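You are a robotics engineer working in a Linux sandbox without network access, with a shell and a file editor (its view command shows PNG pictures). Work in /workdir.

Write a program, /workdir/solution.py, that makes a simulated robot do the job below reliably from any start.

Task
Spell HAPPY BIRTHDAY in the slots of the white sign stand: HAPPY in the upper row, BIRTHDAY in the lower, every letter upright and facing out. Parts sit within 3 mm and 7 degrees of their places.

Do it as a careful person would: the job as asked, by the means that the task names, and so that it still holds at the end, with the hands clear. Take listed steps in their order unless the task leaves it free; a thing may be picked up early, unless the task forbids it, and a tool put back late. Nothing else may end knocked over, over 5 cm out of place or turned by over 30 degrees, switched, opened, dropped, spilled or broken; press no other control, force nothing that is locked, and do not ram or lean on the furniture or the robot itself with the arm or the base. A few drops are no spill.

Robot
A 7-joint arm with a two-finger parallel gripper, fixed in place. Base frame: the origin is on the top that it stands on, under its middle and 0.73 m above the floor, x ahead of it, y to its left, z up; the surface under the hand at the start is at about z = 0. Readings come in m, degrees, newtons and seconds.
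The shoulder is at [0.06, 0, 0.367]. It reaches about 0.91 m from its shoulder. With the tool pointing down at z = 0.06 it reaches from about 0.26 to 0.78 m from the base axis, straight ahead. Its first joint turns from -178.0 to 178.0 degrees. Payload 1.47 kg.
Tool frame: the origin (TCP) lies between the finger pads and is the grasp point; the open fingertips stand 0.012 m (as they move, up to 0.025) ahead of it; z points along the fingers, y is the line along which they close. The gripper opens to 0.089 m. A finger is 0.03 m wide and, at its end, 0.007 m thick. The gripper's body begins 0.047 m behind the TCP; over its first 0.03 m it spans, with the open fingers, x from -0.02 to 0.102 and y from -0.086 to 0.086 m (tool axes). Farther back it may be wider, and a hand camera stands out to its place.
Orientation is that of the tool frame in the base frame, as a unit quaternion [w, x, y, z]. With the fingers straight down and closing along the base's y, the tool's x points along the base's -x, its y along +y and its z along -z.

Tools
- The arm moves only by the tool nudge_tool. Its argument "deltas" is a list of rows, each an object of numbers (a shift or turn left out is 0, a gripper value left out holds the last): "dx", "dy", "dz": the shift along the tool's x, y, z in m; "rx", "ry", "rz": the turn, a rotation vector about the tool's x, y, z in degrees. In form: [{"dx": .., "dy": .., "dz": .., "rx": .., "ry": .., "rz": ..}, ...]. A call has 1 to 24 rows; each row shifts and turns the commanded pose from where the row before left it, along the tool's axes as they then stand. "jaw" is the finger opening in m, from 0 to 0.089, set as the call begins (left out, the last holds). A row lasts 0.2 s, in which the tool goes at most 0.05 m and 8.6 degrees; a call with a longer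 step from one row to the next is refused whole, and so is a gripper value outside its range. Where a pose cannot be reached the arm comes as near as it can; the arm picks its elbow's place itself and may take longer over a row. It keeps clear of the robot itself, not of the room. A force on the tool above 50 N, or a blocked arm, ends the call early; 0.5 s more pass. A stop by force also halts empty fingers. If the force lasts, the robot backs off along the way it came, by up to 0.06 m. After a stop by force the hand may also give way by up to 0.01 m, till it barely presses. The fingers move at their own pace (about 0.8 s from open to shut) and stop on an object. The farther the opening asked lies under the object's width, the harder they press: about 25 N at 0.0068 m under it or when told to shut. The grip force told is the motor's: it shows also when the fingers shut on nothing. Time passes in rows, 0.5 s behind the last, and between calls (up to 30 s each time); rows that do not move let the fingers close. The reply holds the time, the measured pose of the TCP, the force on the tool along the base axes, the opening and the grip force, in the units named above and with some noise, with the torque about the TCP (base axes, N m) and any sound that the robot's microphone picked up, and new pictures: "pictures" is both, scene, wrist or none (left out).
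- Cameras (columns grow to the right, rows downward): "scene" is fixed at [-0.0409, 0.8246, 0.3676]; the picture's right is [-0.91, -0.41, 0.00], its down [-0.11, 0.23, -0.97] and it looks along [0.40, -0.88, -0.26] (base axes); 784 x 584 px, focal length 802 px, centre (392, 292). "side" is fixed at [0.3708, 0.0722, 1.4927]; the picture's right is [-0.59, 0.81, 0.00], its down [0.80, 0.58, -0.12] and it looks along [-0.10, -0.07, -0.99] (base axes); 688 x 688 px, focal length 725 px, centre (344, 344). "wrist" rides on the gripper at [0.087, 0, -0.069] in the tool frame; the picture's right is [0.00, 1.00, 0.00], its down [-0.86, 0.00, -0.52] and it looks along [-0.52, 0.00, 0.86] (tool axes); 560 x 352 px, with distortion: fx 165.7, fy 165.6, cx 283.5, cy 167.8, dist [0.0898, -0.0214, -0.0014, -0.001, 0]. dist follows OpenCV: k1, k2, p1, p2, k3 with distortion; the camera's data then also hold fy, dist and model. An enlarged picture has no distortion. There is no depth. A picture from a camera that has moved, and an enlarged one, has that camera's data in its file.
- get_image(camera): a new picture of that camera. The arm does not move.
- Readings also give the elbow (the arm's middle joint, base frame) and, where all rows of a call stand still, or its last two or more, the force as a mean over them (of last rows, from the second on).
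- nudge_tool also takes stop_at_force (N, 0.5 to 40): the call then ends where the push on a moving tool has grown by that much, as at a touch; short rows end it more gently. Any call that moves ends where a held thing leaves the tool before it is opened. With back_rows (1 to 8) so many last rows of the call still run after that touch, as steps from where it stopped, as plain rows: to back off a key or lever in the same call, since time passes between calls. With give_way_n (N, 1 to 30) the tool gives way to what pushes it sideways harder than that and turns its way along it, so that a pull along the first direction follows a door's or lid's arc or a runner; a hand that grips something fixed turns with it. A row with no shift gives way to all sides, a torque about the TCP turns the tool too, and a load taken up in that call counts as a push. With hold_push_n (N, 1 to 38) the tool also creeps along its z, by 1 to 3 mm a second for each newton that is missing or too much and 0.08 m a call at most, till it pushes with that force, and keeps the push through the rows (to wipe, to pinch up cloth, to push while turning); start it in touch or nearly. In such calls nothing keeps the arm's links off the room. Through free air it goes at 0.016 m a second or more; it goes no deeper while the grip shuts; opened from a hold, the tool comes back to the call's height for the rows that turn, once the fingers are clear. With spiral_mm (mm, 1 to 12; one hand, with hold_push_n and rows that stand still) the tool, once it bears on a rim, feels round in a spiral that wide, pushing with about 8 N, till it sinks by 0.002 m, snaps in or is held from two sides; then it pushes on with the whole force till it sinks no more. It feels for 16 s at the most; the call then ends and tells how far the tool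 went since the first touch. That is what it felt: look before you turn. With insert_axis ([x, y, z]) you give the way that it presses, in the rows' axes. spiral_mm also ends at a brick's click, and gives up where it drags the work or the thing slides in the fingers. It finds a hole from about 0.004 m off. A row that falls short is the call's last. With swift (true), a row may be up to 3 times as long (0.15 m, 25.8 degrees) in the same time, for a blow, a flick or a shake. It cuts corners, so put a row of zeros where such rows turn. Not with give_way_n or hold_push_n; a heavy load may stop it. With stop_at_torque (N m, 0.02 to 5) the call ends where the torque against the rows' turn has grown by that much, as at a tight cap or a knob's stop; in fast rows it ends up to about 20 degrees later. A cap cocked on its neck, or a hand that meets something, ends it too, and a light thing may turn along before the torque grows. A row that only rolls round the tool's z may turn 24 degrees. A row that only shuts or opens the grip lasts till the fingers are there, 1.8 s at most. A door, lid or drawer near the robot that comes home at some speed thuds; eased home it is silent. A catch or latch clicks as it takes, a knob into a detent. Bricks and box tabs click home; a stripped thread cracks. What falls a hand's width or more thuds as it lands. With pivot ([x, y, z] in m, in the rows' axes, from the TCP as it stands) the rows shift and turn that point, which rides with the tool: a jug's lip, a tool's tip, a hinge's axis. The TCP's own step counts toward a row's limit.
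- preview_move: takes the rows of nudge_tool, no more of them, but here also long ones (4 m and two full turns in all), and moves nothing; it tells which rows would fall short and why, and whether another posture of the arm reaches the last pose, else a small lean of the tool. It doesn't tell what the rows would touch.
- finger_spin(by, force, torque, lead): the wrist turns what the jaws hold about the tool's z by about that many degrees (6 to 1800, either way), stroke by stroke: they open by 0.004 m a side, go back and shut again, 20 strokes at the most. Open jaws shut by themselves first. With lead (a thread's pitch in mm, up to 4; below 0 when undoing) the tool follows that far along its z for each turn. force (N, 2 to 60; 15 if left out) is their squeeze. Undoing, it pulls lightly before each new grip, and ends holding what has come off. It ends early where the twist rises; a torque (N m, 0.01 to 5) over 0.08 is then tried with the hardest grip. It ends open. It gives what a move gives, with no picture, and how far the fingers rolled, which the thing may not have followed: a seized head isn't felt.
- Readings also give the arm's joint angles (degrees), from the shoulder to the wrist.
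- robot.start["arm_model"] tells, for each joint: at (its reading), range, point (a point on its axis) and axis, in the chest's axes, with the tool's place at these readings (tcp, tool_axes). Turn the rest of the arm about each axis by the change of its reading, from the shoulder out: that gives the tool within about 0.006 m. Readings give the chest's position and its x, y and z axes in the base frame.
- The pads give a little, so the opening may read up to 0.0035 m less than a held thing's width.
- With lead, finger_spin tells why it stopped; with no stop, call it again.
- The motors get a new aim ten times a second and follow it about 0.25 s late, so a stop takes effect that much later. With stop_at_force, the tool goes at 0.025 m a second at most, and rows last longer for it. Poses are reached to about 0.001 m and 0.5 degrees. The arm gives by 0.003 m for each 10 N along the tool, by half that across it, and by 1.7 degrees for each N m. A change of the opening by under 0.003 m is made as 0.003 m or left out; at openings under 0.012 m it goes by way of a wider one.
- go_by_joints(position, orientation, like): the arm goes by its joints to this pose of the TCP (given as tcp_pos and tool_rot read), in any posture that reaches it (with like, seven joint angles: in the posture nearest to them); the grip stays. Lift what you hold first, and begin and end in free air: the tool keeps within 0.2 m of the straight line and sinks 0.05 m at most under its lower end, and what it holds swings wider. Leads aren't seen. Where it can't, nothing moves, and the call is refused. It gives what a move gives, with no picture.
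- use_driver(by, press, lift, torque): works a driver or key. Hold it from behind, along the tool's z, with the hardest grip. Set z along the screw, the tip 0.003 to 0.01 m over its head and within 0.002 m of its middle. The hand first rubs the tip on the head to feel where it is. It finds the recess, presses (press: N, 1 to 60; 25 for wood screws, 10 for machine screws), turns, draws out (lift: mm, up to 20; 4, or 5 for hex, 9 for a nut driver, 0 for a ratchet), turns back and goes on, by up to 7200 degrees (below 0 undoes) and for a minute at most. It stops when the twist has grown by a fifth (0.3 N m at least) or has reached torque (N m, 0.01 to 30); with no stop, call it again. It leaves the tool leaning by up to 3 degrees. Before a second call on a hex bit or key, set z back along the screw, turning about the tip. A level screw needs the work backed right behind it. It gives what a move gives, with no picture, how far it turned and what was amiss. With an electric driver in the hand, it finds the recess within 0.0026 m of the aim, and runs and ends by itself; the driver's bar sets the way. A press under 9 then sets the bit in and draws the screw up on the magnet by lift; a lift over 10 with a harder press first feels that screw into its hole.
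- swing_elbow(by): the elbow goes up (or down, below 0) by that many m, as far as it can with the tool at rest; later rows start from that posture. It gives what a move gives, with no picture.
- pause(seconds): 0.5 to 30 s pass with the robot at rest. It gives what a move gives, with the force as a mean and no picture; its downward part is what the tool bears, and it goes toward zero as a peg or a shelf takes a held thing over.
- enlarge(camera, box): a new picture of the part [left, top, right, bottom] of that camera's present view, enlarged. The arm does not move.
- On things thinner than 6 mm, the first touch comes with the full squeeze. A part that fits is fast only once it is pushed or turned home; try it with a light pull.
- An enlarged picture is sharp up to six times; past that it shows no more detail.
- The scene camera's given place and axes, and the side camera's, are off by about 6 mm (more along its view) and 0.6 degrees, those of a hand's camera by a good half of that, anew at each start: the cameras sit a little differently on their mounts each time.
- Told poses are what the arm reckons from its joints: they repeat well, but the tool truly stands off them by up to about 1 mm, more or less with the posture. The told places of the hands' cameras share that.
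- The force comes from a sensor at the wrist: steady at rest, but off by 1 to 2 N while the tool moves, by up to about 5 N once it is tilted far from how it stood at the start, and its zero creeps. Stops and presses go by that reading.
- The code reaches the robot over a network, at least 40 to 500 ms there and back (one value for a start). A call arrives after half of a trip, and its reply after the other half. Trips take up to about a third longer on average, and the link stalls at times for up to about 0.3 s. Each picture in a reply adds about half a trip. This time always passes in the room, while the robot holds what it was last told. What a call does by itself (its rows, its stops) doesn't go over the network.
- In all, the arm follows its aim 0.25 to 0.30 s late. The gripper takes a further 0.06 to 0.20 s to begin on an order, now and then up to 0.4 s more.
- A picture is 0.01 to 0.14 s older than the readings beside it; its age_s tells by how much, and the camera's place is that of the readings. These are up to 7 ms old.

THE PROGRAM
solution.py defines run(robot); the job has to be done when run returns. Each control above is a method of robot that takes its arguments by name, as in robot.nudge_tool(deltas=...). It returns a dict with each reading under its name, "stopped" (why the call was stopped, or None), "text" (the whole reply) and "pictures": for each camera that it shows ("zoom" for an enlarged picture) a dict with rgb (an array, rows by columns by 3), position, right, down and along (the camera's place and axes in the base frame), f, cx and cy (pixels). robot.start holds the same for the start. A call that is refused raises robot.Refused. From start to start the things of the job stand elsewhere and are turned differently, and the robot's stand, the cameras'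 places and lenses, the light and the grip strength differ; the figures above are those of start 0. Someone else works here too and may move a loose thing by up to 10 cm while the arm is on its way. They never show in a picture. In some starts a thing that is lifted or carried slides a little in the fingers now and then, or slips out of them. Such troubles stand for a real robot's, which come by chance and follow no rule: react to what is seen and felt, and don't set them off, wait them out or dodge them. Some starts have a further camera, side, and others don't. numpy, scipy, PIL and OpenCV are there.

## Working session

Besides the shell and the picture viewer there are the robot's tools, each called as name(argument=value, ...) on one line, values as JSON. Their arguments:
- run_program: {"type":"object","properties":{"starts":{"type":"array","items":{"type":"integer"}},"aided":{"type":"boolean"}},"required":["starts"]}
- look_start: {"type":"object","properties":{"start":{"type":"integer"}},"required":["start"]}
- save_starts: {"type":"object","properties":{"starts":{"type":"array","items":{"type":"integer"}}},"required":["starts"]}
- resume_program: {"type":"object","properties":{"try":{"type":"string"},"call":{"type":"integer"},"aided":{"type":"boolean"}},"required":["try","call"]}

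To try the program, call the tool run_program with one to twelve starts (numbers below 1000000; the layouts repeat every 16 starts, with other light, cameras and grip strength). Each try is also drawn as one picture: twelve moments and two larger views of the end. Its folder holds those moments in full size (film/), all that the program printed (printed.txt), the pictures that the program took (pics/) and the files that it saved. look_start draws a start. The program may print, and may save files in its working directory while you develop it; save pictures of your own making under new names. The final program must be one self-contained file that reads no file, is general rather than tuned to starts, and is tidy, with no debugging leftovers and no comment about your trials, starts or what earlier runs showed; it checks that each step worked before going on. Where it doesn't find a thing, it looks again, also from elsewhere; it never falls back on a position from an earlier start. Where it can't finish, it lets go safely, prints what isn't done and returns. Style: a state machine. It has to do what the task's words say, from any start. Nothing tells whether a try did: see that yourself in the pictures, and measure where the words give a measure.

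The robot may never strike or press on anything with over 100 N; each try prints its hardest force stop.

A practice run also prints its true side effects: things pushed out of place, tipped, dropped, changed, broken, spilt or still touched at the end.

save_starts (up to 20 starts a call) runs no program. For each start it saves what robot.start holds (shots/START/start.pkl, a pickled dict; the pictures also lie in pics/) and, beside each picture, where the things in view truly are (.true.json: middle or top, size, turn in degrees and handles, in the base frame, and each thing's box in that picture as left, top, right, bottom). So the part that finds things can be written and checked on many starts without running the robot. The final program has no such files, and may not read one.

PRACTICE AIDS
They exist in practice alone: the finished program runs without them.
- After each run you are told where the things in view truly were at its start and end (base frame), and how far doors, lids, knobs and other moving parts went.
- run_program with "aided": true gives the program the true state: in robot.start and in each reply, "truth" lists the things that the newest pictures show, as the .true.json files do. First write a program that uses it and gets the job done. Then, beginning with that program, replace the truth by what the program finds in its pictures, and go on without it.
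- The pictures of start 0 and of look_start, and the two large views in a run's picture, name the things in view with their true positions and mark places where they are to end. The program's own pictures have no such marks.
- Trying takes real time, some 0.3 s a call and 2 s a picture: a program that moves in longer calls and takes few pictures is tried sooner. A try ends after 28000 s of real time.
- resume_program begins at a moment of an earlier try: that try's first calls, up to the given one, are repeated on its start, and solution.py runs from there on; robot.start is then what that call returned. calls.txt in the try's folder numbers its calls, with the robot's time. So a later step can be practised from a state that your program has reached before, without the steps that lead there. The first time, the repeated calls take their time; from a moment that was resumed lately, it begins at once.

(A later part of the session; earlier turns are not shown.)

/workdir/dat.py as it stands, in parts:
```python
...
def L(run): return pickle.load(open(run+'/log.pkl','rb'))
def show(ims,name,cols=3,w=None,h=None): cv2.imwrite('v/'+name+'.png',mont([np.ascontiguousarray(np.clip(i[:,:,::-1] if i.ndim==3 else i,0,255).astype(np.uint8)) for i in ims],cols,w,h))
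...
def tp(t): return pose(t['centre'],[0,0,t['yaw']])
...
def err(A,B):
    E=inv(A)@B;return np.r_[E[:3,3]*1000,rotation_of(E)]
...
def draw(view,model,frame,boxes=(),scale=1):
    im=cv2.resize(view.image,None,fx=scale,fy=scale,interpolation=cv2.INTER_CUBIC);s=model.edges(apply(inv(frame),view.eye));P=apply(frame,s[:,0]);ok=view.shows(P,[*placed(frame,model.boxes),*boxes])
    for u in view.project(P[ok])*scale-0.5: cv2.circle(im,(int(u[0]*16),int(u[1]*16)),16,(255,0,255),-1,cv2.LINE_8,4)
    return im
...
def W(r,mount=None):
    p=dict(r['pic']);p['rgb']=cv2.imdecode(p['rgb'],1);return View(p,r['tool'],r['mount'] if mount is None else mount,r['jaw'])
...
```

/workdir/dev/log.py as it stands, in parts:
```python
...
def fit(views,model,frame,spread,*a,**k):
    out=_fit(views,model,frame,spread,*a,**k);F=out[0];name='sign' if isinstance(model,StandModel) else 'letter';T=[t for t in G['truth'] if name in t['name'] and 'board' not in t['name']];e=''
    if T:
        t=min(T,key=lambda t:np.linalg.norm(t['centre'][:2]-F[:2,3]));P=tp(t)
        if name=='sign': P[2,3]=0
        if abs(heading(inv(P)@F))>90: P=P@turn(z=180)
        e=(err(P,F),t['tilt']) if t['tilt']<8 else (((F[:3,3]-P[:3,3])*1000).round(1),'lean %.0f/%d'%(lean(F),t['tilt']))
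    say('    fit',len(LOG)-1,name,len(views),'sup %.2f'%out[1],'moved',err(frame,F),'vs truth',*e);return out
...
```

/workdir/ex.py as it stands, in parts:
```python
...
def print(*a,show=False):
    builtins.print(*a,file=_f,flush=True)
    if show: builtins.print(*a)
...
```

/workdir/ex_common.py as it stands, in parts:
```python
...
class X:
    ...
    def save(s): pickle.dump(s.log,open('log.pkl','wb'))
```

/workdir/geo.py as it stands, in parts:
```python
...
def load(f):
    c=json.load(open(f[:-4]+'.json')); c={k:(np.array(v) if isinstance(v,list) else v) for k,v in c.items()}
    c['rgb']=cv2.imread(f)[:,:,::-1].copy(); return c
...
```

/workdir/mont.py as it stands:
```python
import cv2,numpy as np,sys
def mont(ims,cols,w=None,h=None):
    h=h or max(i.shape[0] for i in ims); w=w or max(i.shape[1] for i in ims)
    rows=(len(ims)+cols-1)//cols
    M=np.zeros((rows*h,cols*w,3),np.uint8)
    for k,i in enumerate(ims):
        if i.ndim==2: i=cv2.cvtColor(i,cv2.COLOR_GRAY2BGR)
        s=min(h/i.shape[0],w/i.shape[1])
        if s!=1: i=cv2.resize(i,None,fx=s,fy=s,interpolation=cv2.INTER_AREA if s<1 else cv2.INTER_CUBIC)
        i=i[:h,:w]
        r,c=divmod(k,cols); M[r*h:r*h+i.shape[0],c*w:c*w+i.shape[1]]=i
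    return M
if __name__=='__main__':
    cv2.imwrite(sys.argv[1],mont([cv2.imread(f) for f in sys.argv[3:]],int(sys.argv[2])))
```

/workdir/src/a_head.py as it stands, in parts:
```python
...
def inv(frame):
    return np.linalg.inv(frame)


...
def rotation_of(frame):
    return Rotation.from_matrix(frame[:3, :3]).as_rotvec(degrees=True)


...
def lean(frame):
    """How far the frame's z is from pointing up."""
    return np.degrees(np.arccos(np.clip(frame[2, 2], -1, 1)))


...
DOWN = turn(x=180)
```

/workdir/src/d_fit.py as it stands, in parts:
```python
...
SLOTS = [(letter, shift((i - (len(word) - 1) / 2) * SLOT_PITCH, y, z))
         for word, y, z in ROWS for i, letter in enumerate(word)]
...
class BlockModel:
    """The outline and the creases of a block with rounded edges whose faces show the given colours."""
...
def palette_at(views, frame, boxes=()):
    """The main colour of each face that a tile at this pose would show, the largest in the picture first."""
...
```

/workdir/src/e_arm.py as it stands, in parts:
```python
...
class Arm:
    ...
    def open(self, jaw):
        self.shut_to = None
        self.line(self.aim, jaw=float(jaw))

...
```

```bash
cd /workdir && cat src/d_fit.py; cat ins.py; cat dat.py; cat dev/log.py
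```

```text
# ---------------------------------------------------------------- the things

TILE = np.array([0.014, 0.006, 0.026])
TILE_ROUNDING = 0.0012
ROWS = (("BIRTHDAY", -0.031, 0.024), ("HAPPY", 0.030, 0.066))
SLOT, SLOT_PITCH, SLOT_DEPTH = np.array([0.0155, 0.0075]), 0.035, 0.012
SLOTS = [(letter, shift((i - (len(word) - 1) / 2) * SLOT_PITCH, y, z))
         for word, y, z in ROWS for i, letter in enumerate(word)]
SEATS = [slot @ shift(z=TILE[2] - SLOT_DEPTH) for _, slot in SLOTS]
STAND_BOXES = [(shift(0, -0.026, 0.012), np.array([0.15, 0.028, 0.012])),
               (shift(0, 0.028, 0.033), np.array([0.15, 0.026, 0.033]))]
RACK_TOP, RACKED_Z = 0.019, 0.035
RACKS = [(shift(0, y, RACK_TOP - 0.005), np.array([0.12, 0.016, 0.005])) for y in (-0.055, 0.055)]
BOARD_BOXES = [(shift(0, -0.0265, 0.0045), np.array([0.134, 0.1385, 0.0045])), *RACKS]
POCKETS = [shift(x, y, RACKED_Z) for y in (-0.055, 0.055) for x in (-0.093, -0.031, 0.031, 0.093)]


def bounds(boxes, margin=0.0):
    return np.concatenate([apply(frame, corners(half + margin)) for frame, half in boxes])


# ---------------------------------------------------------------- finding the stand and the boards from afar


def match(layers, count, turns):
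    """The best places for a pattern. A layer is a top view and its patches (middle, half size, weight)."""
    reach = np.arange(-72, 73) * CELL
    grid = np.stack(np.broadcast_arrays(reach[:, None], reach, 0), -1)
    best = best_yaw = np.full(layers[0][0].shape, -np.inf)
    for yaw in turns:
        local, score = apply(turn(z=-yaw), grid)[..., :2], 0
        for picture, patches in layers:
            kernel = np.zeros(grid.shape[:2], np.float32)
            for middle, half, weight in patches:
                inside = np.clip((half - np.abs(local - middle[:2])) / CELL + 0.5, 0, 1).prod(-1)
                kernel += weight * inside / inside.sum()
            score = score + cv2.filter2D(picture, -1, kernel, borderType=cv2.BORDER_REPLICATE)
        best, best_yaw = np.maximum(best, score), np.where(score > best, yaw, best_yaw)
    found, places = [], table_grid(0)
    for _ in range(count):
        cell = np.unravel_index(np.argmax(best), best.shape)
        found.append((best[cell], pose(places[cell], (0, 0, best_yaw[cell]))))
        best = np.where(np.linalg.norm(places - places[cell], axis=-1) < 0.16, -np.inf, best)
    return found


def stand_candidates(views):
    """Places that show two white steps with rows of slots in them: (score, frame), best first."""
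    layers = []
    for (word, y, z), (step, half) in zip(ROWS, STAND_BOXES):
        picture = mosaic(views, z)
        white = np.clip(picture[..., 2] / picture[..., 0] - 1, 0, 0.6) * np.clip(2 * picture[..., 2] - 1, 0, 1)
        span = len(word) * SLOT_PITCH / 2
        layers.append((white, [(step[:3, 3], half[:2] - 0.002, 1.6), (np.array([0, y]), (span, 0.006), -0.8),
                               (step[:3, 3], half[:2] + 0.02, -0.5)]))
    return match(layers, 3, range(0, 360, 3))


def board_candidates(views):
    """Places that show two light racks on a dark board: (score, frame), best first."""
    dark = np.clip((0.9 - mosaic(views, RACK_TOP)[..., 0]) / 0.25, 0, 1)
    patches = [(rack[:3, 3], half[:2] - 0.002, -0.5) for rack, half in RACKS]
    patches += [(np.array([0, y]), (0.13, 0.01), 0.22) for y in (-0.14, -0.088, -0.022, 0.022, 0.088)]
    patches += [(np.array([0, 0.135]), (0.13, 0.01), -0.1)]
    patches += [(np.array([x, 0]), (0.008, 0.1), -0.15) for x in (-0.152, 0.152)]
    return match([(dark, patches)], 4, range(0, 360, 2))


# ---------------------------------------------------------------- fitting models to edges

PROFILE_STEP = 0.5


def likeness(colours, colour):
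    """From 0 to 1: how well colours could be the given one under other light."""
    colours, colour = colours + 12, colour + 12
    angle = np.degrees(np.arccos(np.clip(unit(colours) @ unit(colour), -1, 1)))
    brightness = np.log(np.linalg.norm(colours, axis=-1) / np.linalg.norm(colour))
    return np.exp(-0.5 * (angle / 7) ** 2 - 0.5 * (brightness / 0.6) ** 2)


def ahead(profiles, pixels):
    """The profiles read that many pixels farther inward."""
    count = profiles.shape[1]
    return profiles[:, np.clip(np.arange(count) + round(pixels / PROFILE_STEP), 0, count - 1)]


def rectangle(frame, half, spacing, bright):
    """Edge samples (point, direction, way to the brighter side) of a rectangle that is bright (1) or dark (-1)."""
    samples = []
    for axis, side in itertools.product((0, 1), (1, -1)):
        along, out = np.eye(3)[axis], side * np.eye(3)[1 - axis]
        for step in np.linspace(-1, 1, int(2 * half[axis] / spacing) + 2) * (half[axis] - 0.003):
            samples.append([apply(frame, along * step + out * half[1 - axis]), along, -bright * out])
    return samples


class StandModel:
    """The rims of the slots and the borders of the two steps."""

    samples = np.array([sample for _, slot in SLOTS for sample in rectangle(slot, SLOT, 0.007, -1)]
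                       + [sample for step, half in STAND_BOXES
                          for sample in rectangle(step @ shift(z=half[2]), half, 0.014, 1)
                          if sample[0][2] > 0.05 or sample[0][1] < 0.0])

    def __init__(self, seats=()):
        self.boxes = grown(STAND_BOXES, -0.0005) + [(seat, TILE + 0.0005) for seat in seats]

    def edges(self, eye):
        return self.samples

    @staticmethod
    def strength(profiles):
        blue = profiles[..., 2]
        white = np.clip(4 * ahead(blue / (profiles.max(-1) + 1), 2.5) - 2.4, 0, 1)
        return np.maximum(ahead(blue, 1) - ahead(blue, -1), 0) * white / 25


class BlockModel:
    """The outline and the creases of a block with rounded edges whose faces show the given colours."""

    boxes = []

    def __init__(self, palette, half=TILE, rounding=TILE_ROUNDING):
        self.palette, self.half, self.rounding = palette, half, rounding

    def edges(self, eye):
        core, samples = self.half - self.rounding, []
        for axis, one, other in itertools.product(range(3), (1, -1), (1, -1)):
            along, front, side = np.roll(np.eye(3), -axis, 0) * [[1], [one], [other]]
            middle = (front + side) * core
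            least, most = sorted(((eye - middle) @ front, (eye - middle) @ side))
            if least < self.rounding < most:
                out, count = unit(np.cross(along, eye - middle)), 7 + int(core[axis] / 0.005)
                out *= np.sign(out @ middle)
            elif least > 0.3 * most > 0:
                out, count = unit(front + side), 4
            else:
                continue
            for step in np.linspace(-1, 1, count) * (core[axis] - 0.001):
                samples.append([middle + along * step + out * self.rounding, along, -out])
        return np.array(samples)

    def strength(self, profiles):
        like = np.max([likeness(profiles, colour) for colour in self.palette], axis=0)
        inside, outside = ahead(like, 3), ahead(like, -3)
        contrast = np.linalg.norm(ahead(profiles, 1) - ahead(profiles, -1), axis=-1)
        return contrast * np.minimum(2 * inside, 1) * np.clip(0.7 + 2 * (inside - outside), 0.1, 1) / 20


def edge_profiles(views, model, frame, mount_change, steps, boxes):
    """For each visible edge sample: the edge strength along its normal, and how the parameters move it there."""
    moves = [pose(step[:3], step[3:6]) for step in np.diag(steps)[:, :6]]
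    mount_moves = [pose(step[:3], step[3:]) for step in np.diag(steps)[:, 6:]]
    found = []
    for view in views:
        def pixels(points, move=np.eye(4), mount_move=np.eye(4)):
            camera = view.camera @ mount_change @ mount_move
            return view.project(apply(view.camera @ inv(camera) @ frame @ move, points))

        samples = model.edges(apply(inv(frame), view.eye))
        seen = view.shows(apply(frame, samples[:, 0]), [*placed(frame, model.boxes), *boxes], border=8)
        points, along, inward = samples[seen].transpose(1, 0, 2)
        here = pixels(points)
        normal = unit(pixels(points + 1e-4 * along) - here)[:, ::-1] * [1, -1]
        normal *= np.sign(((pixels(points + 1e-4 * inward) - here) * normal).sum(1, keepdims=True))
        slope = np.stack([((pixels(points, *pair) - here) * normal).sum(1) for pair in zip(moves, mount_moves)], 1)
        found.append((view, here, normal, slope))
    return found


def search_step(strength, offsets, slope, state, share, dice):
    """The parameter step that lays the most samples on edges, found by ever narrower random draws."""
    mean, scatter = np.zeros(len(state)), np.eye(len(state)) * share
    blur = max(np.median(np.linalg.norm(slope, axis=1)) * share / 2, 1.0)
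    for _ in range(7):
        width = int(blur / PROFILE_STEP) * 2 + 1
        soft = cv2.dilate(np.tanh(strength).astype(np.float32), np.ones((1, width), np.uint8))
        soft = gaussian_filter1d(soft, width / 4, axis=1)
        steps = mean + dice.normal(0, 1, (1200, len(state))) @ scatter
        index = np.clip(np.rint((steps @ slope.T - offsets[0]) / PROFILE_STEP).astype(int), 0, len(offsets) - 1)
        score = soft[np.arange(len(slope)), index].mean(1) - 0.004 * ((state + steps) ** 2).sum(1)
        elite = steps[np.argsort(-score)[:60]]
        mean = elite.mean(0)
        scatter = 1.3 * np.linalg.cholesky(np.cov(elite.T) + 1e-8 * np.eye(len(state))).T
        blur = max(blur * 0.6, 0.5)
    return mean


def polish_step(strength, offsets, slope, state):
    """The parameter step that lays the samples on their nearest edges, and the share that then lie on one."""
    rows = np.arange(len(slope))
    peak = np.clip((strength * np.exp(-0.5 * (offsets / 2.5) ** 2)).argmax(1), 2, len(offsets) - 3)
    for _ in range(2):
        peak = np.clip(peak + np.sign(strength[rows, peak + 1] - strength[rows, peak - 1]).astype(int), 2,
                       len(offsets) - 3)
    around = peak[:, None] + np.arange(-2, 3)
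    top = strength[rows[:, None], around]
    mass = top - top.min(1, keepdims=True) + 1e-9
    error, trust = (mass * offsets[around]).sum(1) / mass.sum(1), np.minimum(top.max(1), 1)
    step = np.zeros(len(state))
    for _ in range(8):
        weight = 3 * trust / (1 + ((error - slope @ step) / 0.8) ** 2)
        step = np.linalg.solve(slope.T @ (slope * weight[:, None]) + np.eye(len(state)),
                               slope.T @ (weight * error) - state)
    return step, np.mean((np.abs(error - slope @ step) < 1.5) & (trust > 0.3))


def fit(views, model, frame, spread, boxes=(), mount_spread=(0,) * 6):
    """Move a frame until its model's edges lie on those in the views.

    `spread` and `mount_spread` tell how far off the frame and the camera's mount may be, as shifts and turns.
    Returns the frame, the share of the visible samples that lie on an edge, and the change of the mount.
    """
    spread, state, dice = np.array([*spread, *mount_spread], float), np.zeros(12), np.random.default_rng(0)
    support = 0.0

    def frames():
        change = state * spread
        return frame @ pose(change[:3], change[3:6]), pose(change[6:9], change[9:])

    for share in (1.0, 0.3, 0, 0, 0):
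        found = edge_profiles(views, model, *frames(), 0.01 * spread, boxes)
        slope = 100 * np.concatenate([entry[3] for entry in found])
        if len(slope) < 12:
            return frame, 0.0, np.eye(4)
        reach = np.clip(np.ceil(3 * share * np.linalg.norm(slope, axis=1).max()), 8, 150)
        offsets = np.arange(-reach, reach + 0.1, PROFILE_STEP)
        strength = model.strength(np.concatenate([
            lookup(view.image, here[:, None] + normal[:, None] * offsets[:, None]) for view, here, normal, _ in found]))
        if share:
            state = state + search_step(strength, offsets, slope, state, share, dice)
        else:
            step, support = polish_step(strength, offsets, slope, state)
            state = state + step
    return frames()[0], support, frames()[1]


def face_points(half, spacing):
    """Points on the six faces of a block, and the faces' normals there."""
    points, normals = [], []
    for axis, side in itertools.product(range(3), (1, -1)):
        counts = [1 if i == axis else int(round(2 * half[i] / spacing)) for i in range(3)]
        face = (np.indices(counts).reshape(3, -1).T + 0.5) / counts * 2 - 1
        face[:, axis] = side
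        points.append(face * half)
        normals.append(np.tile(side * np.eye(3)[axis], (len(face), 1)))
    return np.concatenate(points), np.concatenate(normals)


def palette_at(views, frame, boxes=()):
    """The main colour of each face that a tile at this pose would show, the largest in the picture first."""
    points, normals = face_points(TILE, 0.002)
    faces = []
    for view, normal in itertools.product(views, np.r_[np.eye(3), -np.eye(3)]):
        facing = unit(apply(inv(frame), view.eye)) @ normal
        shown = apply(frame, points[normals @ normal > 0.5])
        colours = view.colours(shown[view.shows(shown, boxes)]) if facing > 0.3 else []
        if len(colours) >= 20:
            like = max((likeness(colours, choice) for choice in colours[::len(colours) // 12]), key=np.sum)
            faces.append((facing * like.sum(), np.median(colours[like > 0.5], axis=0)))
    return [colour for _, colour in sorted(faces, key=lambda face: -face[0])]
import glob,re,sys,numpy as np,collections
np.set_printoptions(suppress=True,precision=1,linewidth=200)
H=collections.Counter()
for f in sorted(glob.glob(sys.argv[1]+'/log.txt')):
    blocks=re.split(r'\n(?=\d+ t )',open(f).read());out=[]
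    for b in blocks:
        if ' INSERT ' not in b.split('\n')[0]: continue
        n=len(re.findall(r'fit \d+ sign',b));H[n]+=1;out.append(n)
        if n>=int(sys.argv[2]):
            def E(k): return np.array([[float(x) for x in m.split()] for m in re.findall(r'fit \d+ %s.*vs truth \[(.*?)\] \d'%k,b) if len(m.split())==6])
            l,s=E('letter'),E('sign');print('   ',b.split('\n')[0].split('INSERT')[1],n,'tile',l.mean(0),'stand',s.mean(0))
    print(f.split('/')[1],out)
print(sorted(H.items()))
import pickle,glob,time,os,numpy as np,cv2
from mont import mont
for _f in sorted(glob.glob('src/[a-d]*.py')): exec(compile(open(_f).read(),_f,'exec'))
np.set_printoptions(suppress=True,precision=2,linewidth=200)
RUNS=['runs/012_start4']+sorted(glob.glob('runs/013_*'))
def L(run): return pickle.load(open(run+'/log.pkl','rb'))
def show(ims,name,cols=3,w=None,h=None): cv2.imwrite('v/'+name+'.png',mont([np.ascontiguousarray(np.clip(i[:,:,::-1] if i.ndim==3 else i,0,255).astype(np.uint8)) for i in ims],cols,w,h))
def told(log):
    m=inv(log[0]['tool'])@camera_pose(log[0]['pic']);return m
def V(r,mount): return View(r['pic'],r['tool'],mount,r['jaw'])
def tp(t): return pose(t['centre'],[0,0,t['yaw']])
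def T0(run):
    import json
    return [t for f in glob.glob('shots/%d/pics/*.true.json'%(int(run.split('start')[1])%16)) for t in json.load(open(f))['things']]
def stand_truth(run):
    S=tp([x for x in T0(run) if x['name']=='sign stand'][0]);S[2,3]=0;return S
def err(A,B):
    E=inv(A)@B;return np.r_[E[:3,3]*1000,rotation_of(E)]
def calib(log,run):
    m=told(log);S=stand_truth(run)@pose([0.003,-0.003,0],[0,0,1.5]);vs=[V(r,m) for r in log if r['tag']=='cal']
    S,sup,ch=fit(vs,StandModel(),S,[.005,.005,.0007,.1,.1,2],(),[.002,.002,.003,.4,.4,.4])
    return S,sup,m@ch,ch,len(vs)
def draw(view,model,frame,boxes=(),scale=1):
    im=cv2.resize(view.image,None,fx=scale,fy=scale,interpolation=cv2.INTER_CUBIC);s=model.edges(apply(inv(frame),view.eye));P=apply(frame,s[:,0]);ok=view.shows(P,[*placed(frame,model.boxes),*boxes])
    for u in view.project(P[ok])*scale-0.5: cv2.circle(im,(int(u[0]*16),int(u[1]*16)),16,(255,0,255),-1,cv2.LINE_8,4)
    return im
for _f in sorted(glob.glob('src/[e-z]*.py')): exec(compile(open(_f).read(),_f,'exec'))
def W(r,mount=None):
    p=dict(r['pic']);p['rgb']=cv2.imdecode(p['rgb'],1);return View(p,r['tool'],r['mount'] if mount is None else mount,r['jaw'])
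def falls(runs=None):
    out=[]
    for run in runs or sorted(glob.glob('runs/020_*')):
        log=L(run);ref=log[:4];txt=[l for l in open(run+'/log.txt') if l.startswith('fell')]
        for l in txt:
            import re
            place=int(l.split()[1]);c=np.array(eval(re.search(r'\[.*?\]',l)[0]));ov=[r for r in log if r['tag']=='overview' and r['place']==place];cl=[r for r in log if r['tag']=='close' and r['place']==place]
            t=min([t for r in cl+ov for t in r['truth'] if 'letter' in t['name']],key=lambda t:np.linalg.norm(t['centre']-c))
            out.append(dict(run=run,place=place,truth=t,over=ov,close=cl,ref=ref,first=log[:4],tile=[x for x in ov[0]['tiles'] if x['place']==place][0]));ref=ov
    return out
def things_of(r): return [*ROBOT_BOXES,*placed(r['stand'],STAND_BOXES),*(b for B in r['boards'] for b in placed(B,BOARD_BOXES)),*((t['frame'],TILE) for t in r['tiles'] if t['frame'] is not None and (t['place'] is not None or len(t['palette'])))]


# ================= DEV
import pickle,builtins,time,traceback,sys
np.set_printoptions(suppress=True,precision=2,linewidth=200)
_f=open('log.txt','w');LOG=[];G={'state':'','truth':[],'n':0}
def say(*a,show=False):
    builtins.print(*a,file=_f,flush=True)
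    if show: builtins.print(*a)
def tp(t): return pose(t['centre'],[0,0,t['yaw']])
def err(A,B):
    E=inv(A)@B;return np.r_[E[:3,3]*1000,rotation_of(E)].round(1)
class Spy:
    def __init__(s,robot): s.r=robot;s.start=robot.start;s.Refused=robot.Refused
    def __getattr__(s,name):
        def call(**k):
            G['n']+=1;r=getattr(s.r,name)(**k)
            if name=='enlarge':
                G['truth']=r.get('truth',[]);a=G['job'].arm;p=dict(r['pictures']['zoom']);p['rgb']=cv2.imencode('.jpg',p['rgb'],[cv2.IMWRITE_JPEG_QUALITY,97,cv2.IMWRITE_JPEG_SAMPLING_FACTOR,0x111111])[1];j=G['job']
                LOG.append(dict(tag=G['state'],n=G['n'],pic=p,truth=G['truth'],tool=a.tool,mount=a.mount,jaw=a.jaw,stand=j.stand,boards=list(j.boards),hold=j.hold,place=j.tile and j.tile.place,tiles=[dict(frame=t.frame if t.located else None,last=t.frame,palette=[t.colour],place=t.place,seated=t.seated) for t in j.tiles]))
            else:
                G['reply']=r
                if r.get('stopped') or k.get('stop_at_force',9)<=4: say('   ',G['n'],name,r.get('stopped'),r['tcp_pos'],'F',r['ft_force'],'T',r['torque'],r['grip_width'])
            return r
        return call
_fit=fit
def fit(views,model,frame,spread,*a,**k):
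    out=_fit(views,model,frame,spread,*a,**k);F=out[0];name='sign' if isinstance(model,StandModel) else 'letter';T=[t for t in G['truth'] if name in t['name'] and 'board' not in t['name']];e=''
    if T:
        t=min(T,key=lambda t:np.linalg.norm(t['centre'][:2]-F[:2,3]));P=tp(t)
        if name=='sign': P[2,3]=0
        if abs(heading(inv(P)@F))>90: P=P@turn(z=180)
        e=(err(P,F),t['tilt']) if t['tilt']<8 else (((F[:3,3]-P[:3,3])*1000).round(1),'lean %.0f/%d'%(lean(F),t['tilt']))
    say('    fit',len(LOG)-1,name,len(views),'sup %.2f'%out[1],'moved',err(frame,F),'vs truth',*e);return out
def _wrap(name):
    old=getattr(Job,name)
    def new(s):
        G['state']=name;t=s.tile;say(G['n'],'t',G.get('reply',{}).get('time_s'),name.upper(),t and t.place,s.arm.joints.round())
        try: return old(s)
        except Exception as e:
            say('  !!',G['n'],name,t and t.place,type(e).__name__,e,s.arm.tool[:3,3],show=True);raise
    setattr(Job,name,new)
for _s in State:
    if _s.name!='DONE': _wrap(_s.name.lower())
def run(robot):
    G['job']=job=Job(Spy(robot))
    try: job.run()
    except Exception: traceback.print_exc(file=sys.stdout)
    finally:
        pickle.dump(LOG,open('log.pkl','wb'));say('end',G['n'],G['reply']['time_s'],sum(t.seated for t in job.tiles),[t.setbacks for t in job.tiles if t.setbacks],show=True)
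_arrived=Arm.arrived
def _arr(s,target):
    ok=_arrived(s,target)
    if not ok and not s.stopped: say('    short',G['n'],err(target,s.tool),s.joints.round(),G['reply']['text'][:260].replace('\n',' '))
    return ok
Arm.arrived=_arr
```

```bash
cd /workdir && cat > /tmp/t40.py <<'E'
from dat import *
import re
rows=[]
for run in sorted(glob.glob('runs/023_*'))[:12]:
    log=L(run)
    blocks=re.split(r'\n(?=\d+ t )',open(run+'/log.txt').read())
    ins=[(i,r) for i,r in enumerate(log) if r['tag']=='insert']
    # groups
    groups=[];last=-9
    for i,r in ins:
        if i!=last+1: groups.append([])
        groups[-1].append((i,r));last=i
    for g in groups:
        if len(g)<2: continue
        (i0,r0),(i1,r1)=g[0],g[1]
        n=len(g)//2
        tool=r1['tool'];held=tool@r1['hold'];pre=tool@r0['hold']
        T=[t for t in r0['truth'] if 'letter' in t['name'] and 'board' not in t['name']]
        if not T: continue
        t=min(T,key=lambda t:np.linalg.norm(t['centre']-held[:3,3]))
        st=[t for t in r1['truth'] if 'sign' in t['name']][0]
        S=tp(st);S[2,3]=0
        nxt=log[i1+1]['stand']
        slot=SLOTS[r0['place']][1]
        es=(nxt@slot)[:3,3]-(S@slot)[:3,3]
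        e=held[:3,3]-t['centre'];ep=pre[:3,3]-t['centre']
        R=tool[:3,:3].T
        sx=np.sign((inv(tool)@nxt)[0,0])
        rows.append([int(run.split('start')[1]),r0['place'],n,sx,*(R@e*1000),*(R@ep*1000),*(R@es*1000),lean(tool@DOWN),*(r1['hold'][:3,3]*1000)])
rows=np.array(rows);np.save('/tmp/rows.npy',rows)
print('start place n sx | fit err(tool) | prior err | slot err | lean | hold')
np.set_printoptions(precision=1)
for s in np.unique(rows[:,0]):
    a=rows[rows[:,0]==s];print(int(s),'n',a[:,2].mean().round(1),'sx',a[:,3].mean().round(1),'fit',a[:,4:7].mean(0),a[:,4:7].std(0),'prior',a[:,7:10].mean(0),a[:,7:10].std(0),'slot',a[:,10:13].mean(0),a[:,10:13].std(0))
print('sx',np.unique(rows[:,3],return_counts=True))
d=rows[:,4:7]-rows[:,10:13];p=rows[:,7:10]-rows[:,10:13]
print('fit-slot',d.mean(0),d.std(0),'prior-slot',p.mean(0),p.std(0))
for n in np.unique(rows[:,2]):
    m=rows[:,2]==n;print(n,m.sum(),rows[m,3].mean(),d[m].mean(0),d[m].std(0),p[m].mean(0),p[m].std(0))
E
python3 - < /tmp/t40.py
```

```text
start place n sx | fit err(tool) | prior err | slot err | lean | hold
32 n 1.8 sx 0.8 fit [-0.4  0.2  0.8] [0.5 0.4 0.4] prior [ 0.2 -0.2  0.5] [0.4 0.4 0.8] slot [ 0.5 -0.1  0. ] [0.2 0.4 0. ]
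33 n 2.4 sx 0.7 fit [-0.8  0.4  1. ] [0.5 0.3 0.4] prior [-0.3 -0.3 -0.3] [1.  0.3 1.4] slot [0.4 0.1 0. ] [0.4 0.5 0. ]
34 n 1.5 sx 1.0 fit [-0.2  0.   0.4] [0.9 0.4 0.8] prior [ 0.3  0.1 -0.6] [1.  0.4 1.2] slot [ 0.4  0.  -0. ] [0.3 0.6 0. ]
35 n 2.8 sx 0.4 fit [-0.5  0.1  0.4] [0.7 0.3 0.6] prior [-0.3 -0.   0.4] [0.8 0.3 0.6] slot [-0.  -0.1 -0. ] [0.3 0.3 0. ]
36 n 3.0 sx 0.0 fit [-0.2 -0.1  0.2] [0.7 0.7 0.7] prior [ 0.   0.  -0.5] [1.  0.6 0.9] slot [ 0.3 -0.3 -0. ] [0.5 1.1 0. ]
37 n 1.8 sx 0.7 fit [-0.7  0.9  0.6] [0.7 0.3 0.6] prior [-0.2  0.1 -0. ] [0.8 0.4 0.5] slot [-0.5  0.3 -0. ] [0.6 0.4 0. ]
38 n 2.1 sx 0.8 fit [ 0.1 -0.9  0.5] [0.7 0.5 0.4] prior [ 0.5 -0.6  0. ] [0.7 0.5 1. ] slot [ 0.4 -1.3  0. ] [0.5 0.7 0. ]
39 n 2.2 sx 0.7 fit [-1.1  0.7  0.7] [0.5 0.4 0.5] prior [-0.7  0.2  0.6] [0.5 0.4 0.5] slot [-0.5  0.8 -0. ] [0.4 0.3 0. ]
42 n 2.5 sx 0.8 fit [-1.   0.7  0.5] [0.8 0.5 0.4] prior [-0.6  0.2  0.5] [1.2 0.4 1. ] slot [-0.7  0.5 -0. ] [0.7 0.5 0.1]
45 n 2.4 sx -0.1 fit [-0.6  0.1  0.5] [0.6 0.6 0.5] prior [-0.6  0.  -0.4] [0.6 0.6 1.2] slot [ 0.1  0.3 -0. ] [0.5 0.5 0. ]
46 n 2.6 sx 0.7 fit [-0.9  0.   0.5] [0.5 0.4 0.5] prior [-0.3  0.   0.3] [0.8 0.3 0.7] slot [-0.   0.1 -0. ] [0.2 0.3 0. ]
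47 n 3.4 sx 1.0 fit [-1.9  0.4  1.3] [0.4 0.3 0.3] prior [-1.1  0.8  0.9] [0.6 0.3 0.7] slot [-0.3  0.3  0. ] [0.3 0.6 0. ]
sx (array([-1.,  1.]), array([ 30, 130]))
fit-slot [-0.7  0.1  0.6] [0.7 0.6 0.6] prior-slot [-0.3 -0.   0.1] [0.9 0.7 1. ]
1.0 81 0.5061728395061729 [-0.7  0.1  0.6] [0.6 0.5 0.6] [-0.3 -0.   0.1] [0.8 0.5 1. ]
2.0 14 0.0 [-0.3  0.3  0.4] [0.7 0.7 0.7] [ 0.1 -0.2 -0.5] [0.9 0.8 1.2]
3.0 49 1.0 [-0.8  0.2  0.7] [0.7 0.6 0.5] [-0.3 -0.1  0.4] [0.9 0.7 0.7]
4.0 5 1.0 [0.  0.1 0.1] [1.2 0.6 1. ] [ 0.1  0.1 -0.2] [0.9 0.7 1.7]
5.0 2 0.0 [ 0.4 -0.7  0.3] [0.3 0.2 0. ] [ 1.1 -1.  -1.4] [0.2 0.7 1.9]
6.0 1 1.0 [-1.6  0.8  1. ] [0. 0. 0.] [-0.6  0.8 -0.6] [0. 0. 0.]
8.0 4 1.0 [-1.3  0.2  1.2] [0.6 0.8 0.2] [-0.1  0.2  0.8] [0.7 0.8 0.4]
10.0 1 1.0 [-2.1  1.1  0.7] [0. 0. 0.] [-0.2  1.4 -0.9] [0. 0. 0.]
16.0 3 -0.3333333333333333 [-0.9  0.3  0.5] [0.1 0.7 0.4] [-0.8  0.3  0.3] [1.2 0.8 1.3]
```

```bash
cd /workdir && nproc && cat > /tmp/t41.py <<'E'
from dat import *
import re,multiprocessing as mp
cv2.setNumThreads(1)
cases=[]
for run in sorted(glob.glob('runs/023_*'))[:12]:
    log=L(run)
    ins=[(i,r) for i,r in enumerate(log) if r['tag']=='insert']
    groups=[];last=-9
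    for i,r in ins:
        if i!=last+1: groups.append([])
        groups[-1].append((i,r));last=i
    for g in groups:
        if len(g)<2: continue
        (i0,r0),(i1,r1)=g[0],g[1]
        held=r1['tool']@r1['hold']
        T=[t for t in r0['truth'] if 'letter' in t['name'] and 'board' not in t['name']]
        t=min(T,key=lambda t:np.linalg.norm(t['centre']-held[:3,3]))
        st=[t for t in r1['truth'] if 'sign' in t['name']][0]
        S=tp(st);S[2,3]=0
        nxt=log[i1+1]['stand'];slot=SLOTS[r0['place']][1]
        es=(nxt@slot)[:3,3]-(S@slot)[:3,3]
        cases.append(dict(start=int(run.split('start')[1]),r0=r0,r1=r1,t=t,es=es,n=len(g)//2,stand=nxt))
pickle.dump(cases,open('/tmp/hold_cases.pkl','wb'))
print(cases[0]['t'])
ims=[]
for c in cases[::14]:
    v=W(c['r0']);ims.append(draw(v,BlockModel([]),c['r1']['tool']@c['r1']['hold']))
show(ims,'hold',cols=4,w=480,h=300)
E
python3 - < /tmp/t41.py
```

```text
2
{'name': 'letter tile', 'centre': [0.32, -0.19, 0.11], 'size': [0.028, 0.012, 0.052], 'yaw': 55.0, 'tilt': 1, 'foot_top_z': [0.083, 0.136]}
```

View /workdir/v/hold.png

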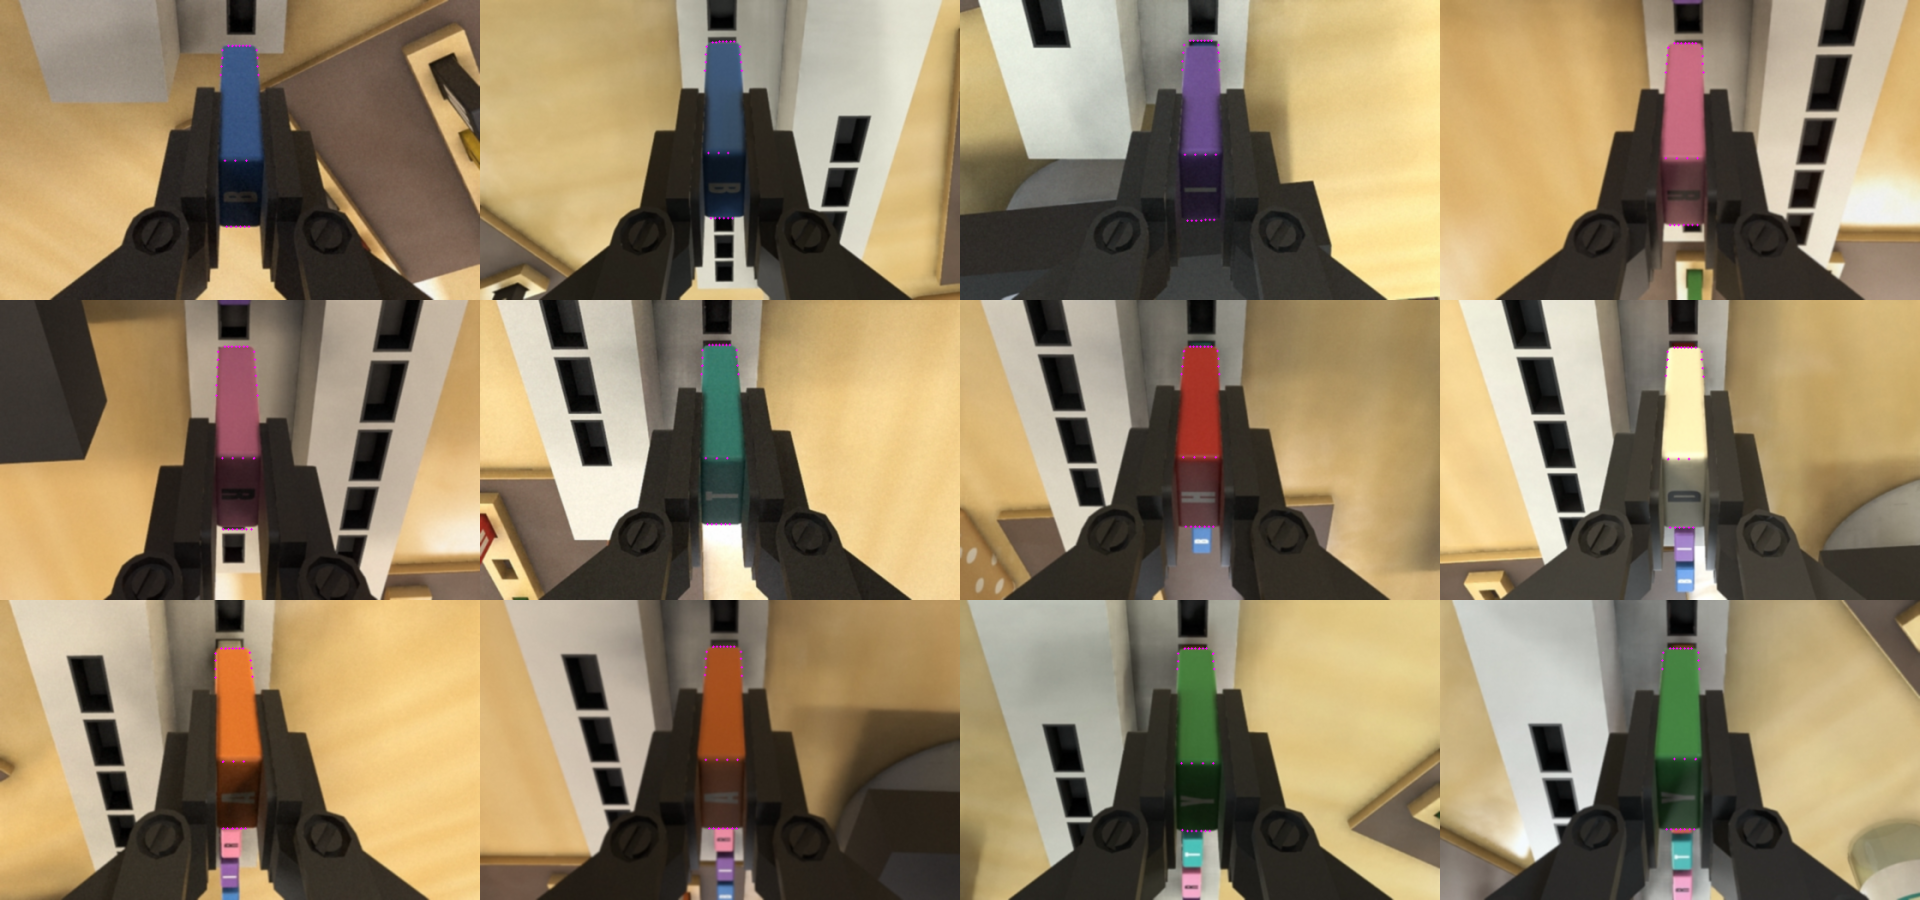

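```bash
cd /workdir && cat > /tmp/t42.py <<'E'
from dat import *
cases=pickle.load(open('/tmp/hold_cases.pkl','rb'))
def mh(c,rounding):
    r0=c['r0'];v=W(r0);hold=r0['hold'];across=np.abs(hold[1,:3])>0.7
    spreads=[[*np.where(across,0.0007,s),*np.where(across,tw,0.5)] for s,tw in ((0.001,1.5),(0.004,4),(0.008,15))]
    held=r0['tool']@hold
    col=[t for t in r0['tiles'] if t['place']==r0['place']][0]['palette'][0]
    model=BlockModel([col,*palette_at([v],held,[])[:3]],rounding=rounding)
    best,most=held,0
    for s in spreads:
        f,sup,_=fit([v],model,held,s,[])
        if sup>most+0.04: best,most=f,sup
        if most>0.85: break
    R=r0['tool'][:3,:3].T
    return [*(R@(best[:3,3]-c['t']['centre']-c['es'])*1000),most,*rotation_of(inv(held)@best)]
for r in (0.0012,0.0016,0.002):
    a=np.array([mh(c,r) for c in cases[::2]]);print(r,a.mean(0),a.std(0))
E
time python3 - < /tmp/t42.py
```

```text
0.0012 [-0.72  0.15  0.62  0.99 -0.03 -0.7  -0.06] [0.68 0.61 0.56 0.03 0.13 1.49 0.08]
0.0016 [-0.27  0.15  0.15  0.99 -0.03 -0.69 -0.05] [0.67 0.61 0.55 0.03 0.14 1.46 0.08]
0.002 [ 0.22  0.16 -0.37  0.99 -0.02 -0.68 -0.04] [0.69 0.6  0.59 0.02 0.14 1.44 0.07]
real	0m8.669s
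user	0m8.231s
sys	0m0.456s
```

```bash
cd /workdir && sed -i 's/TILE_ROUNDING = 0.0012/TILE_ROUNDING = 0.0017/' src/d_fit.py && python3 - <<'E'
import re
for s,p in ((45,0),(46,None)):
    blocks=re.split(r'\n(?=\d+ t )',open('runs/023_start%d/log.txt'%s).read())
    for b in blocks:
        if ' INSERT ' in b.split('\n')[0] and 'does not go' in b:
            print('\n'.join(l[:170] for l in b.split('\n')[:26]));print('...')
E
```

```text
52 t 122.4 INSERT 0 [ 24.  -5.  -3. 164. 161. -25. 126.]
    fit 22 letter 1 sup 1.00 moved [ 0.2  0.   0.7 -0.   0.1  0. ] vs truth [ 0.6  1.3 -0.4 -0.1  0.1 -0. ] 2
    fit 23 sign 1 sup 0.94 moved [-0.7  1.7  0.1 -0.1 -0.1  0.1] vs truth [-0.2  1.4  0.1 -0.1 -0.1 -0.2] 0
    56 nudge_tool stopped in row 6: the force on the tool changed by as much as was asked; the commanded pose now lies on the row's line, as far along as the tool got [0.
    fit 24 letter 1 sup 1.00 moved [-0.2  0.   0.1 -0.   0.1  0. ] vs truth [-0.5  1.2  0.2  0.   0.  -0.3] 2
    fit 25 sign 1 sup 0.92 moved [-0.3 -0.6  0.4 -0.1 -0.1 -0.1] vs truth [-0.5  0.8  0.4 -0.1 -0.1 -0.3] 0
    61 nudge_tool stopped in row 7: the force on the tool changed by as much as was asked; the commanded pose now lies on the row's line, as far along as the tool got [0.
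    fit 26 letter 1 sup 1.00 moved [ 0.4 -0.  -0.3  0.   0.2 -0. ] vs truth [ 0.3 -0.  -1.6  0.1 -0.4  0.4] 2
    fit 27 sign 1 sup 0.88 moved [ 0.5 -0.5 -0.2 -0.1 -0.1  0. ] vs truth [ 0.   0.3 -0.2 -0.1 -0.1 -0.3] 0
    66 nudge_tool stopped in row 7: the force on the tool changed by as much as was asked; the commanded pose now lies on the row's line, as far along as the tool got [0.
    fit 28 letter 1 sup 1.00 moved [-0.   0.   0.1 -0.  -0.2  0.1] vs truth [ 0.8  0.3 -0.5 -0.1 -0.4  0.1] 2
    fit 29 sign 1 sup 0.98 moved [-0.4  0.2  0.4 -0.1 -0.   0. ] vs truth [-0.4  0.5  0.4 -0.1 -0.  -0.2] 0
    71 nudge_tool stopped in row 8: the force on the tool changed by as much as was asked; the commanded pose now lies on the row's line, as far along as the tool got [0.
    fit 30 letter 1 sup 1.00 moved [-0.2  0.   0.2 -0.1  0.1  0. ] vs truth [ 0.5  0.9 -0.7 -0.5 -0.1  0.6] 2
    fit 31 sign 1 sup 0.87 moved [ 0.5 -0.3  0.1 -0.1 -0.  -0.1] vs truth [ 0.1  0.2  0.1 -0.1 -0.  -0.3] 0
    76 nudge_tool stopped in row 7: the force on the tool changed by as much as was asked; the commanded pose now lies on the row's line, as far along as the tool got [0.
    fit 32 letter 1 sup 1.00 moved [ 0.1  0.   0.   0.1 -0.   0. ] vs truth [ 0.5  0.1 -0.2  0.3  0.1  0.7] 1
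    fit 33 sign 1 sup 0.94 moved [-0.2  0.3  0.5 -0.1 -0.1  0. ] vs truth [-0.1  0.6  0.5 -0.1 -0.1 -0.3] 0
    81 nudge_tool stopped in row 8: the force on the tool changed by as much as was asked; the commanded pose now lies on the row's line, as far along as the tool got [0.
    fit 34 letter 1 sup 1.00 moved [ 0.   0.  -0.1  0.   0.3  0. ] vs truth [ 0.3  0.2 -0.4  0.2 -0.2  0.7] 2
    fit 35 sign 1 sup 0.90 moved [ 0.2 -0.2  0.1 -0.1 -0.1  0. ] vs truth [ 0.1  0.4  0.1 -0.1 -0.1 -0.3] 0
    86 nudge_tool stopped in row 6: the force on the tool changed by as much as was asked; the commanded pose now lies on the row's line, as far along as the tool got [0.
    fit 36 letter 1 sup 1.00 moved [ 0.4  0.  -0.4 -0.   0.2  0.1] vs truth [ 1.3  0.7 -0.8 -0.3 -0.1  0.9] 2
    fit 37 sign 1 sup 0.88 moved [ 0.4  0.3 -0.  -0.1 -0.1  0.1] vs truth [ 0.5  0.7 -0.  -0.1 -0.1 -0.2] 0
    91 nudge_tool stopped in row 7: the force on the tool changed by as much as was asked; the commanded pose now lies on the row's line, as far along as the tool got [0.
    fit 38 letter 1 sup 1.00 moved [-0.2  0.   0.2 -0.  -0.1  0.1] vs truth [ 0.3  0.9  0.2 -0.1 -0.3  0.6] 2
...
263 t 506.4 INSERT 8 [-56. -25.  -0. 169.  -0.  36. -76.]
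    fit 89 letter 1 sup 1.00 moved [-1.5 -0.1  0.2  0.   0.3 -0. ] vs truth [-1.1 -0.6 -1.   0.1  0.4 -0.2] 2
    fit 90 sign 1 sup 0.98 moved [ 0.1 -0.4  0.2  0.  -0.1  0.1] vs truth [-0.  -0.5  0.2  0.  -0.1  0. ] 0
    267 nudge_tool stopped in row 8: the force on the tool changed by as much as was asked; the commanded pose now lies on the row's line, as far along as the tool got [0
    fit 91 letter 1 sup 1.00 moved [-0.  -0.1  0.1  0.   0.1 -0. ] vs truth [-1.1 -0.1 -0.9  0.1 -0.1 -0.2] 1
    fit 92 sign 1 sup 0.99 moved [ 0.  -0.1  0.2 -0.  -0.1 -0. ] vs truth [-0.  -0.6  0.2 -0.  -0.1  0. ] 0
    272 nudge_tool stopped in row 6: the force on the tool changed by as much as was asked; the commanded pose now lies on the row's line, as far along as the tool got [0
    fit 93 letter 1 sup 1.00 moved [ 0.  -0.   0.1 -0.  -0.2 -0. ] vs truth [-1.2  0.2 -0.3  0.1 -0.2 -0.2] 1
    fit 94 sign 1 sup 0.98 moved [-0.5  0.1  0.6 -0.   0.  -0. ] vs truth [-0.5 -0.4  0.6 -0.   0.   0. ] 0
    277 nudge_tool stopped in row 9: the force on the tool changed by as much as was asked; the commanded pose now lies on the row's line, as far along as the tool got [0
    fit 95 letter 1 sup 1.00 moved [-0.1 -0.  -0.  -0.  -0.  -0.1] vs truth [-2.1  0.2 -1.7  0.2  0.2  0.1] 2
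    fit 96 sign 1 sup 0.98 moved [ 0.   0.6 -0.1  0.   0.  -0. ] vs truth [-0.5  0.1 -0.1  0.   0.  -0. ] 0
    282 nudge_tool stopped in row 8: the force on the tool changed by as much as was asked; the commanded pose now lies on the row's line, as far along as the tool got [0
    fit 97 letter 1 sup 1.00 moved [ 0.1  0.   0.1 -0.  -0.  -0. ] vs truth [-1.3  0.5 -0.8  0.3  0.1  0.1] 2
    fit 98 sign 1 sup 0.98 moved [ 0.2 -0.3  0.4  0.1 -0.  -0. ] vs truth [-0.3 -0.2  0.4  0.1 -0.  -0.1] 0
    287 nudge_tool stopped in row 7: the force on the tool changed by as much as was asked; the commanded pose now lies on the row's line, as far along as the tool got [0
    fit 99 letter 1 sup 1.00 moved [-0.   0.   0.  -0.   0.1 -0. ] vs truth [-1.5 -0.1 -1.2 -0.1 -0.3 -0.4] 1
    fit 100 sign 1 sup 0.98 moved [ 0.6 -0.7  0.7 -0.  -0.2 -0.2] vs truth [ 0.3 -0.9  0.7 -0.  -0.2 -0.3] 0
    292 nudge_tool stopped in row 8: the force on the tool changed by as much as was asked; the commanded pose now lies on the row's line, as far along as the tool got [0
    fit 101 letter 1 sup 1.00 moved [-0.  -0.  -0.   0.  -0.1 -0. ] vs truth [-2.1 -0.2 -1.1  0.3 -0.5 -0.2] 1
    fit 102 sign 1 sup 0.98 moved [-0.3  0.8  0.4  0.1 -0.1  0.3] vs truth [-0.1 -0.1  0.4  0.1 -0.1 -0.1] 0
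    297 nudge_tool stopped in row 7: the force on the tool changed by as much as was asked; the commanded pose now lies on the row's line, as far along as the tool got [0
    fit 103 letter 1 sup 1.00 moved [-0.   0.   0.   0.  -0.1 -0. ] vs truth [-1.9  0.5 -0.8  0.4 -0.1 -0.2] 1
    fit 104 sign 1 sup 0.99 moved [-0.2 -0.2  0.6  0.  -0.1  0. ] vs truth [-0.3 -0.3  0.6  0.  -0.1 -0. ] 0
    302 nudge_tool stopped in row 7: the force on the tool changed by as much as was asked; the commanded pose now lies on the row's line, as far along as the tool got [0
    fit 105 letter 1 sup 1.00 moved [ 0.  -0.   0.1 -0.   0.  -0. ] vs truth [-1.2 -0.2 -0.5  0.3 -0.  -0.2] 1
...
```

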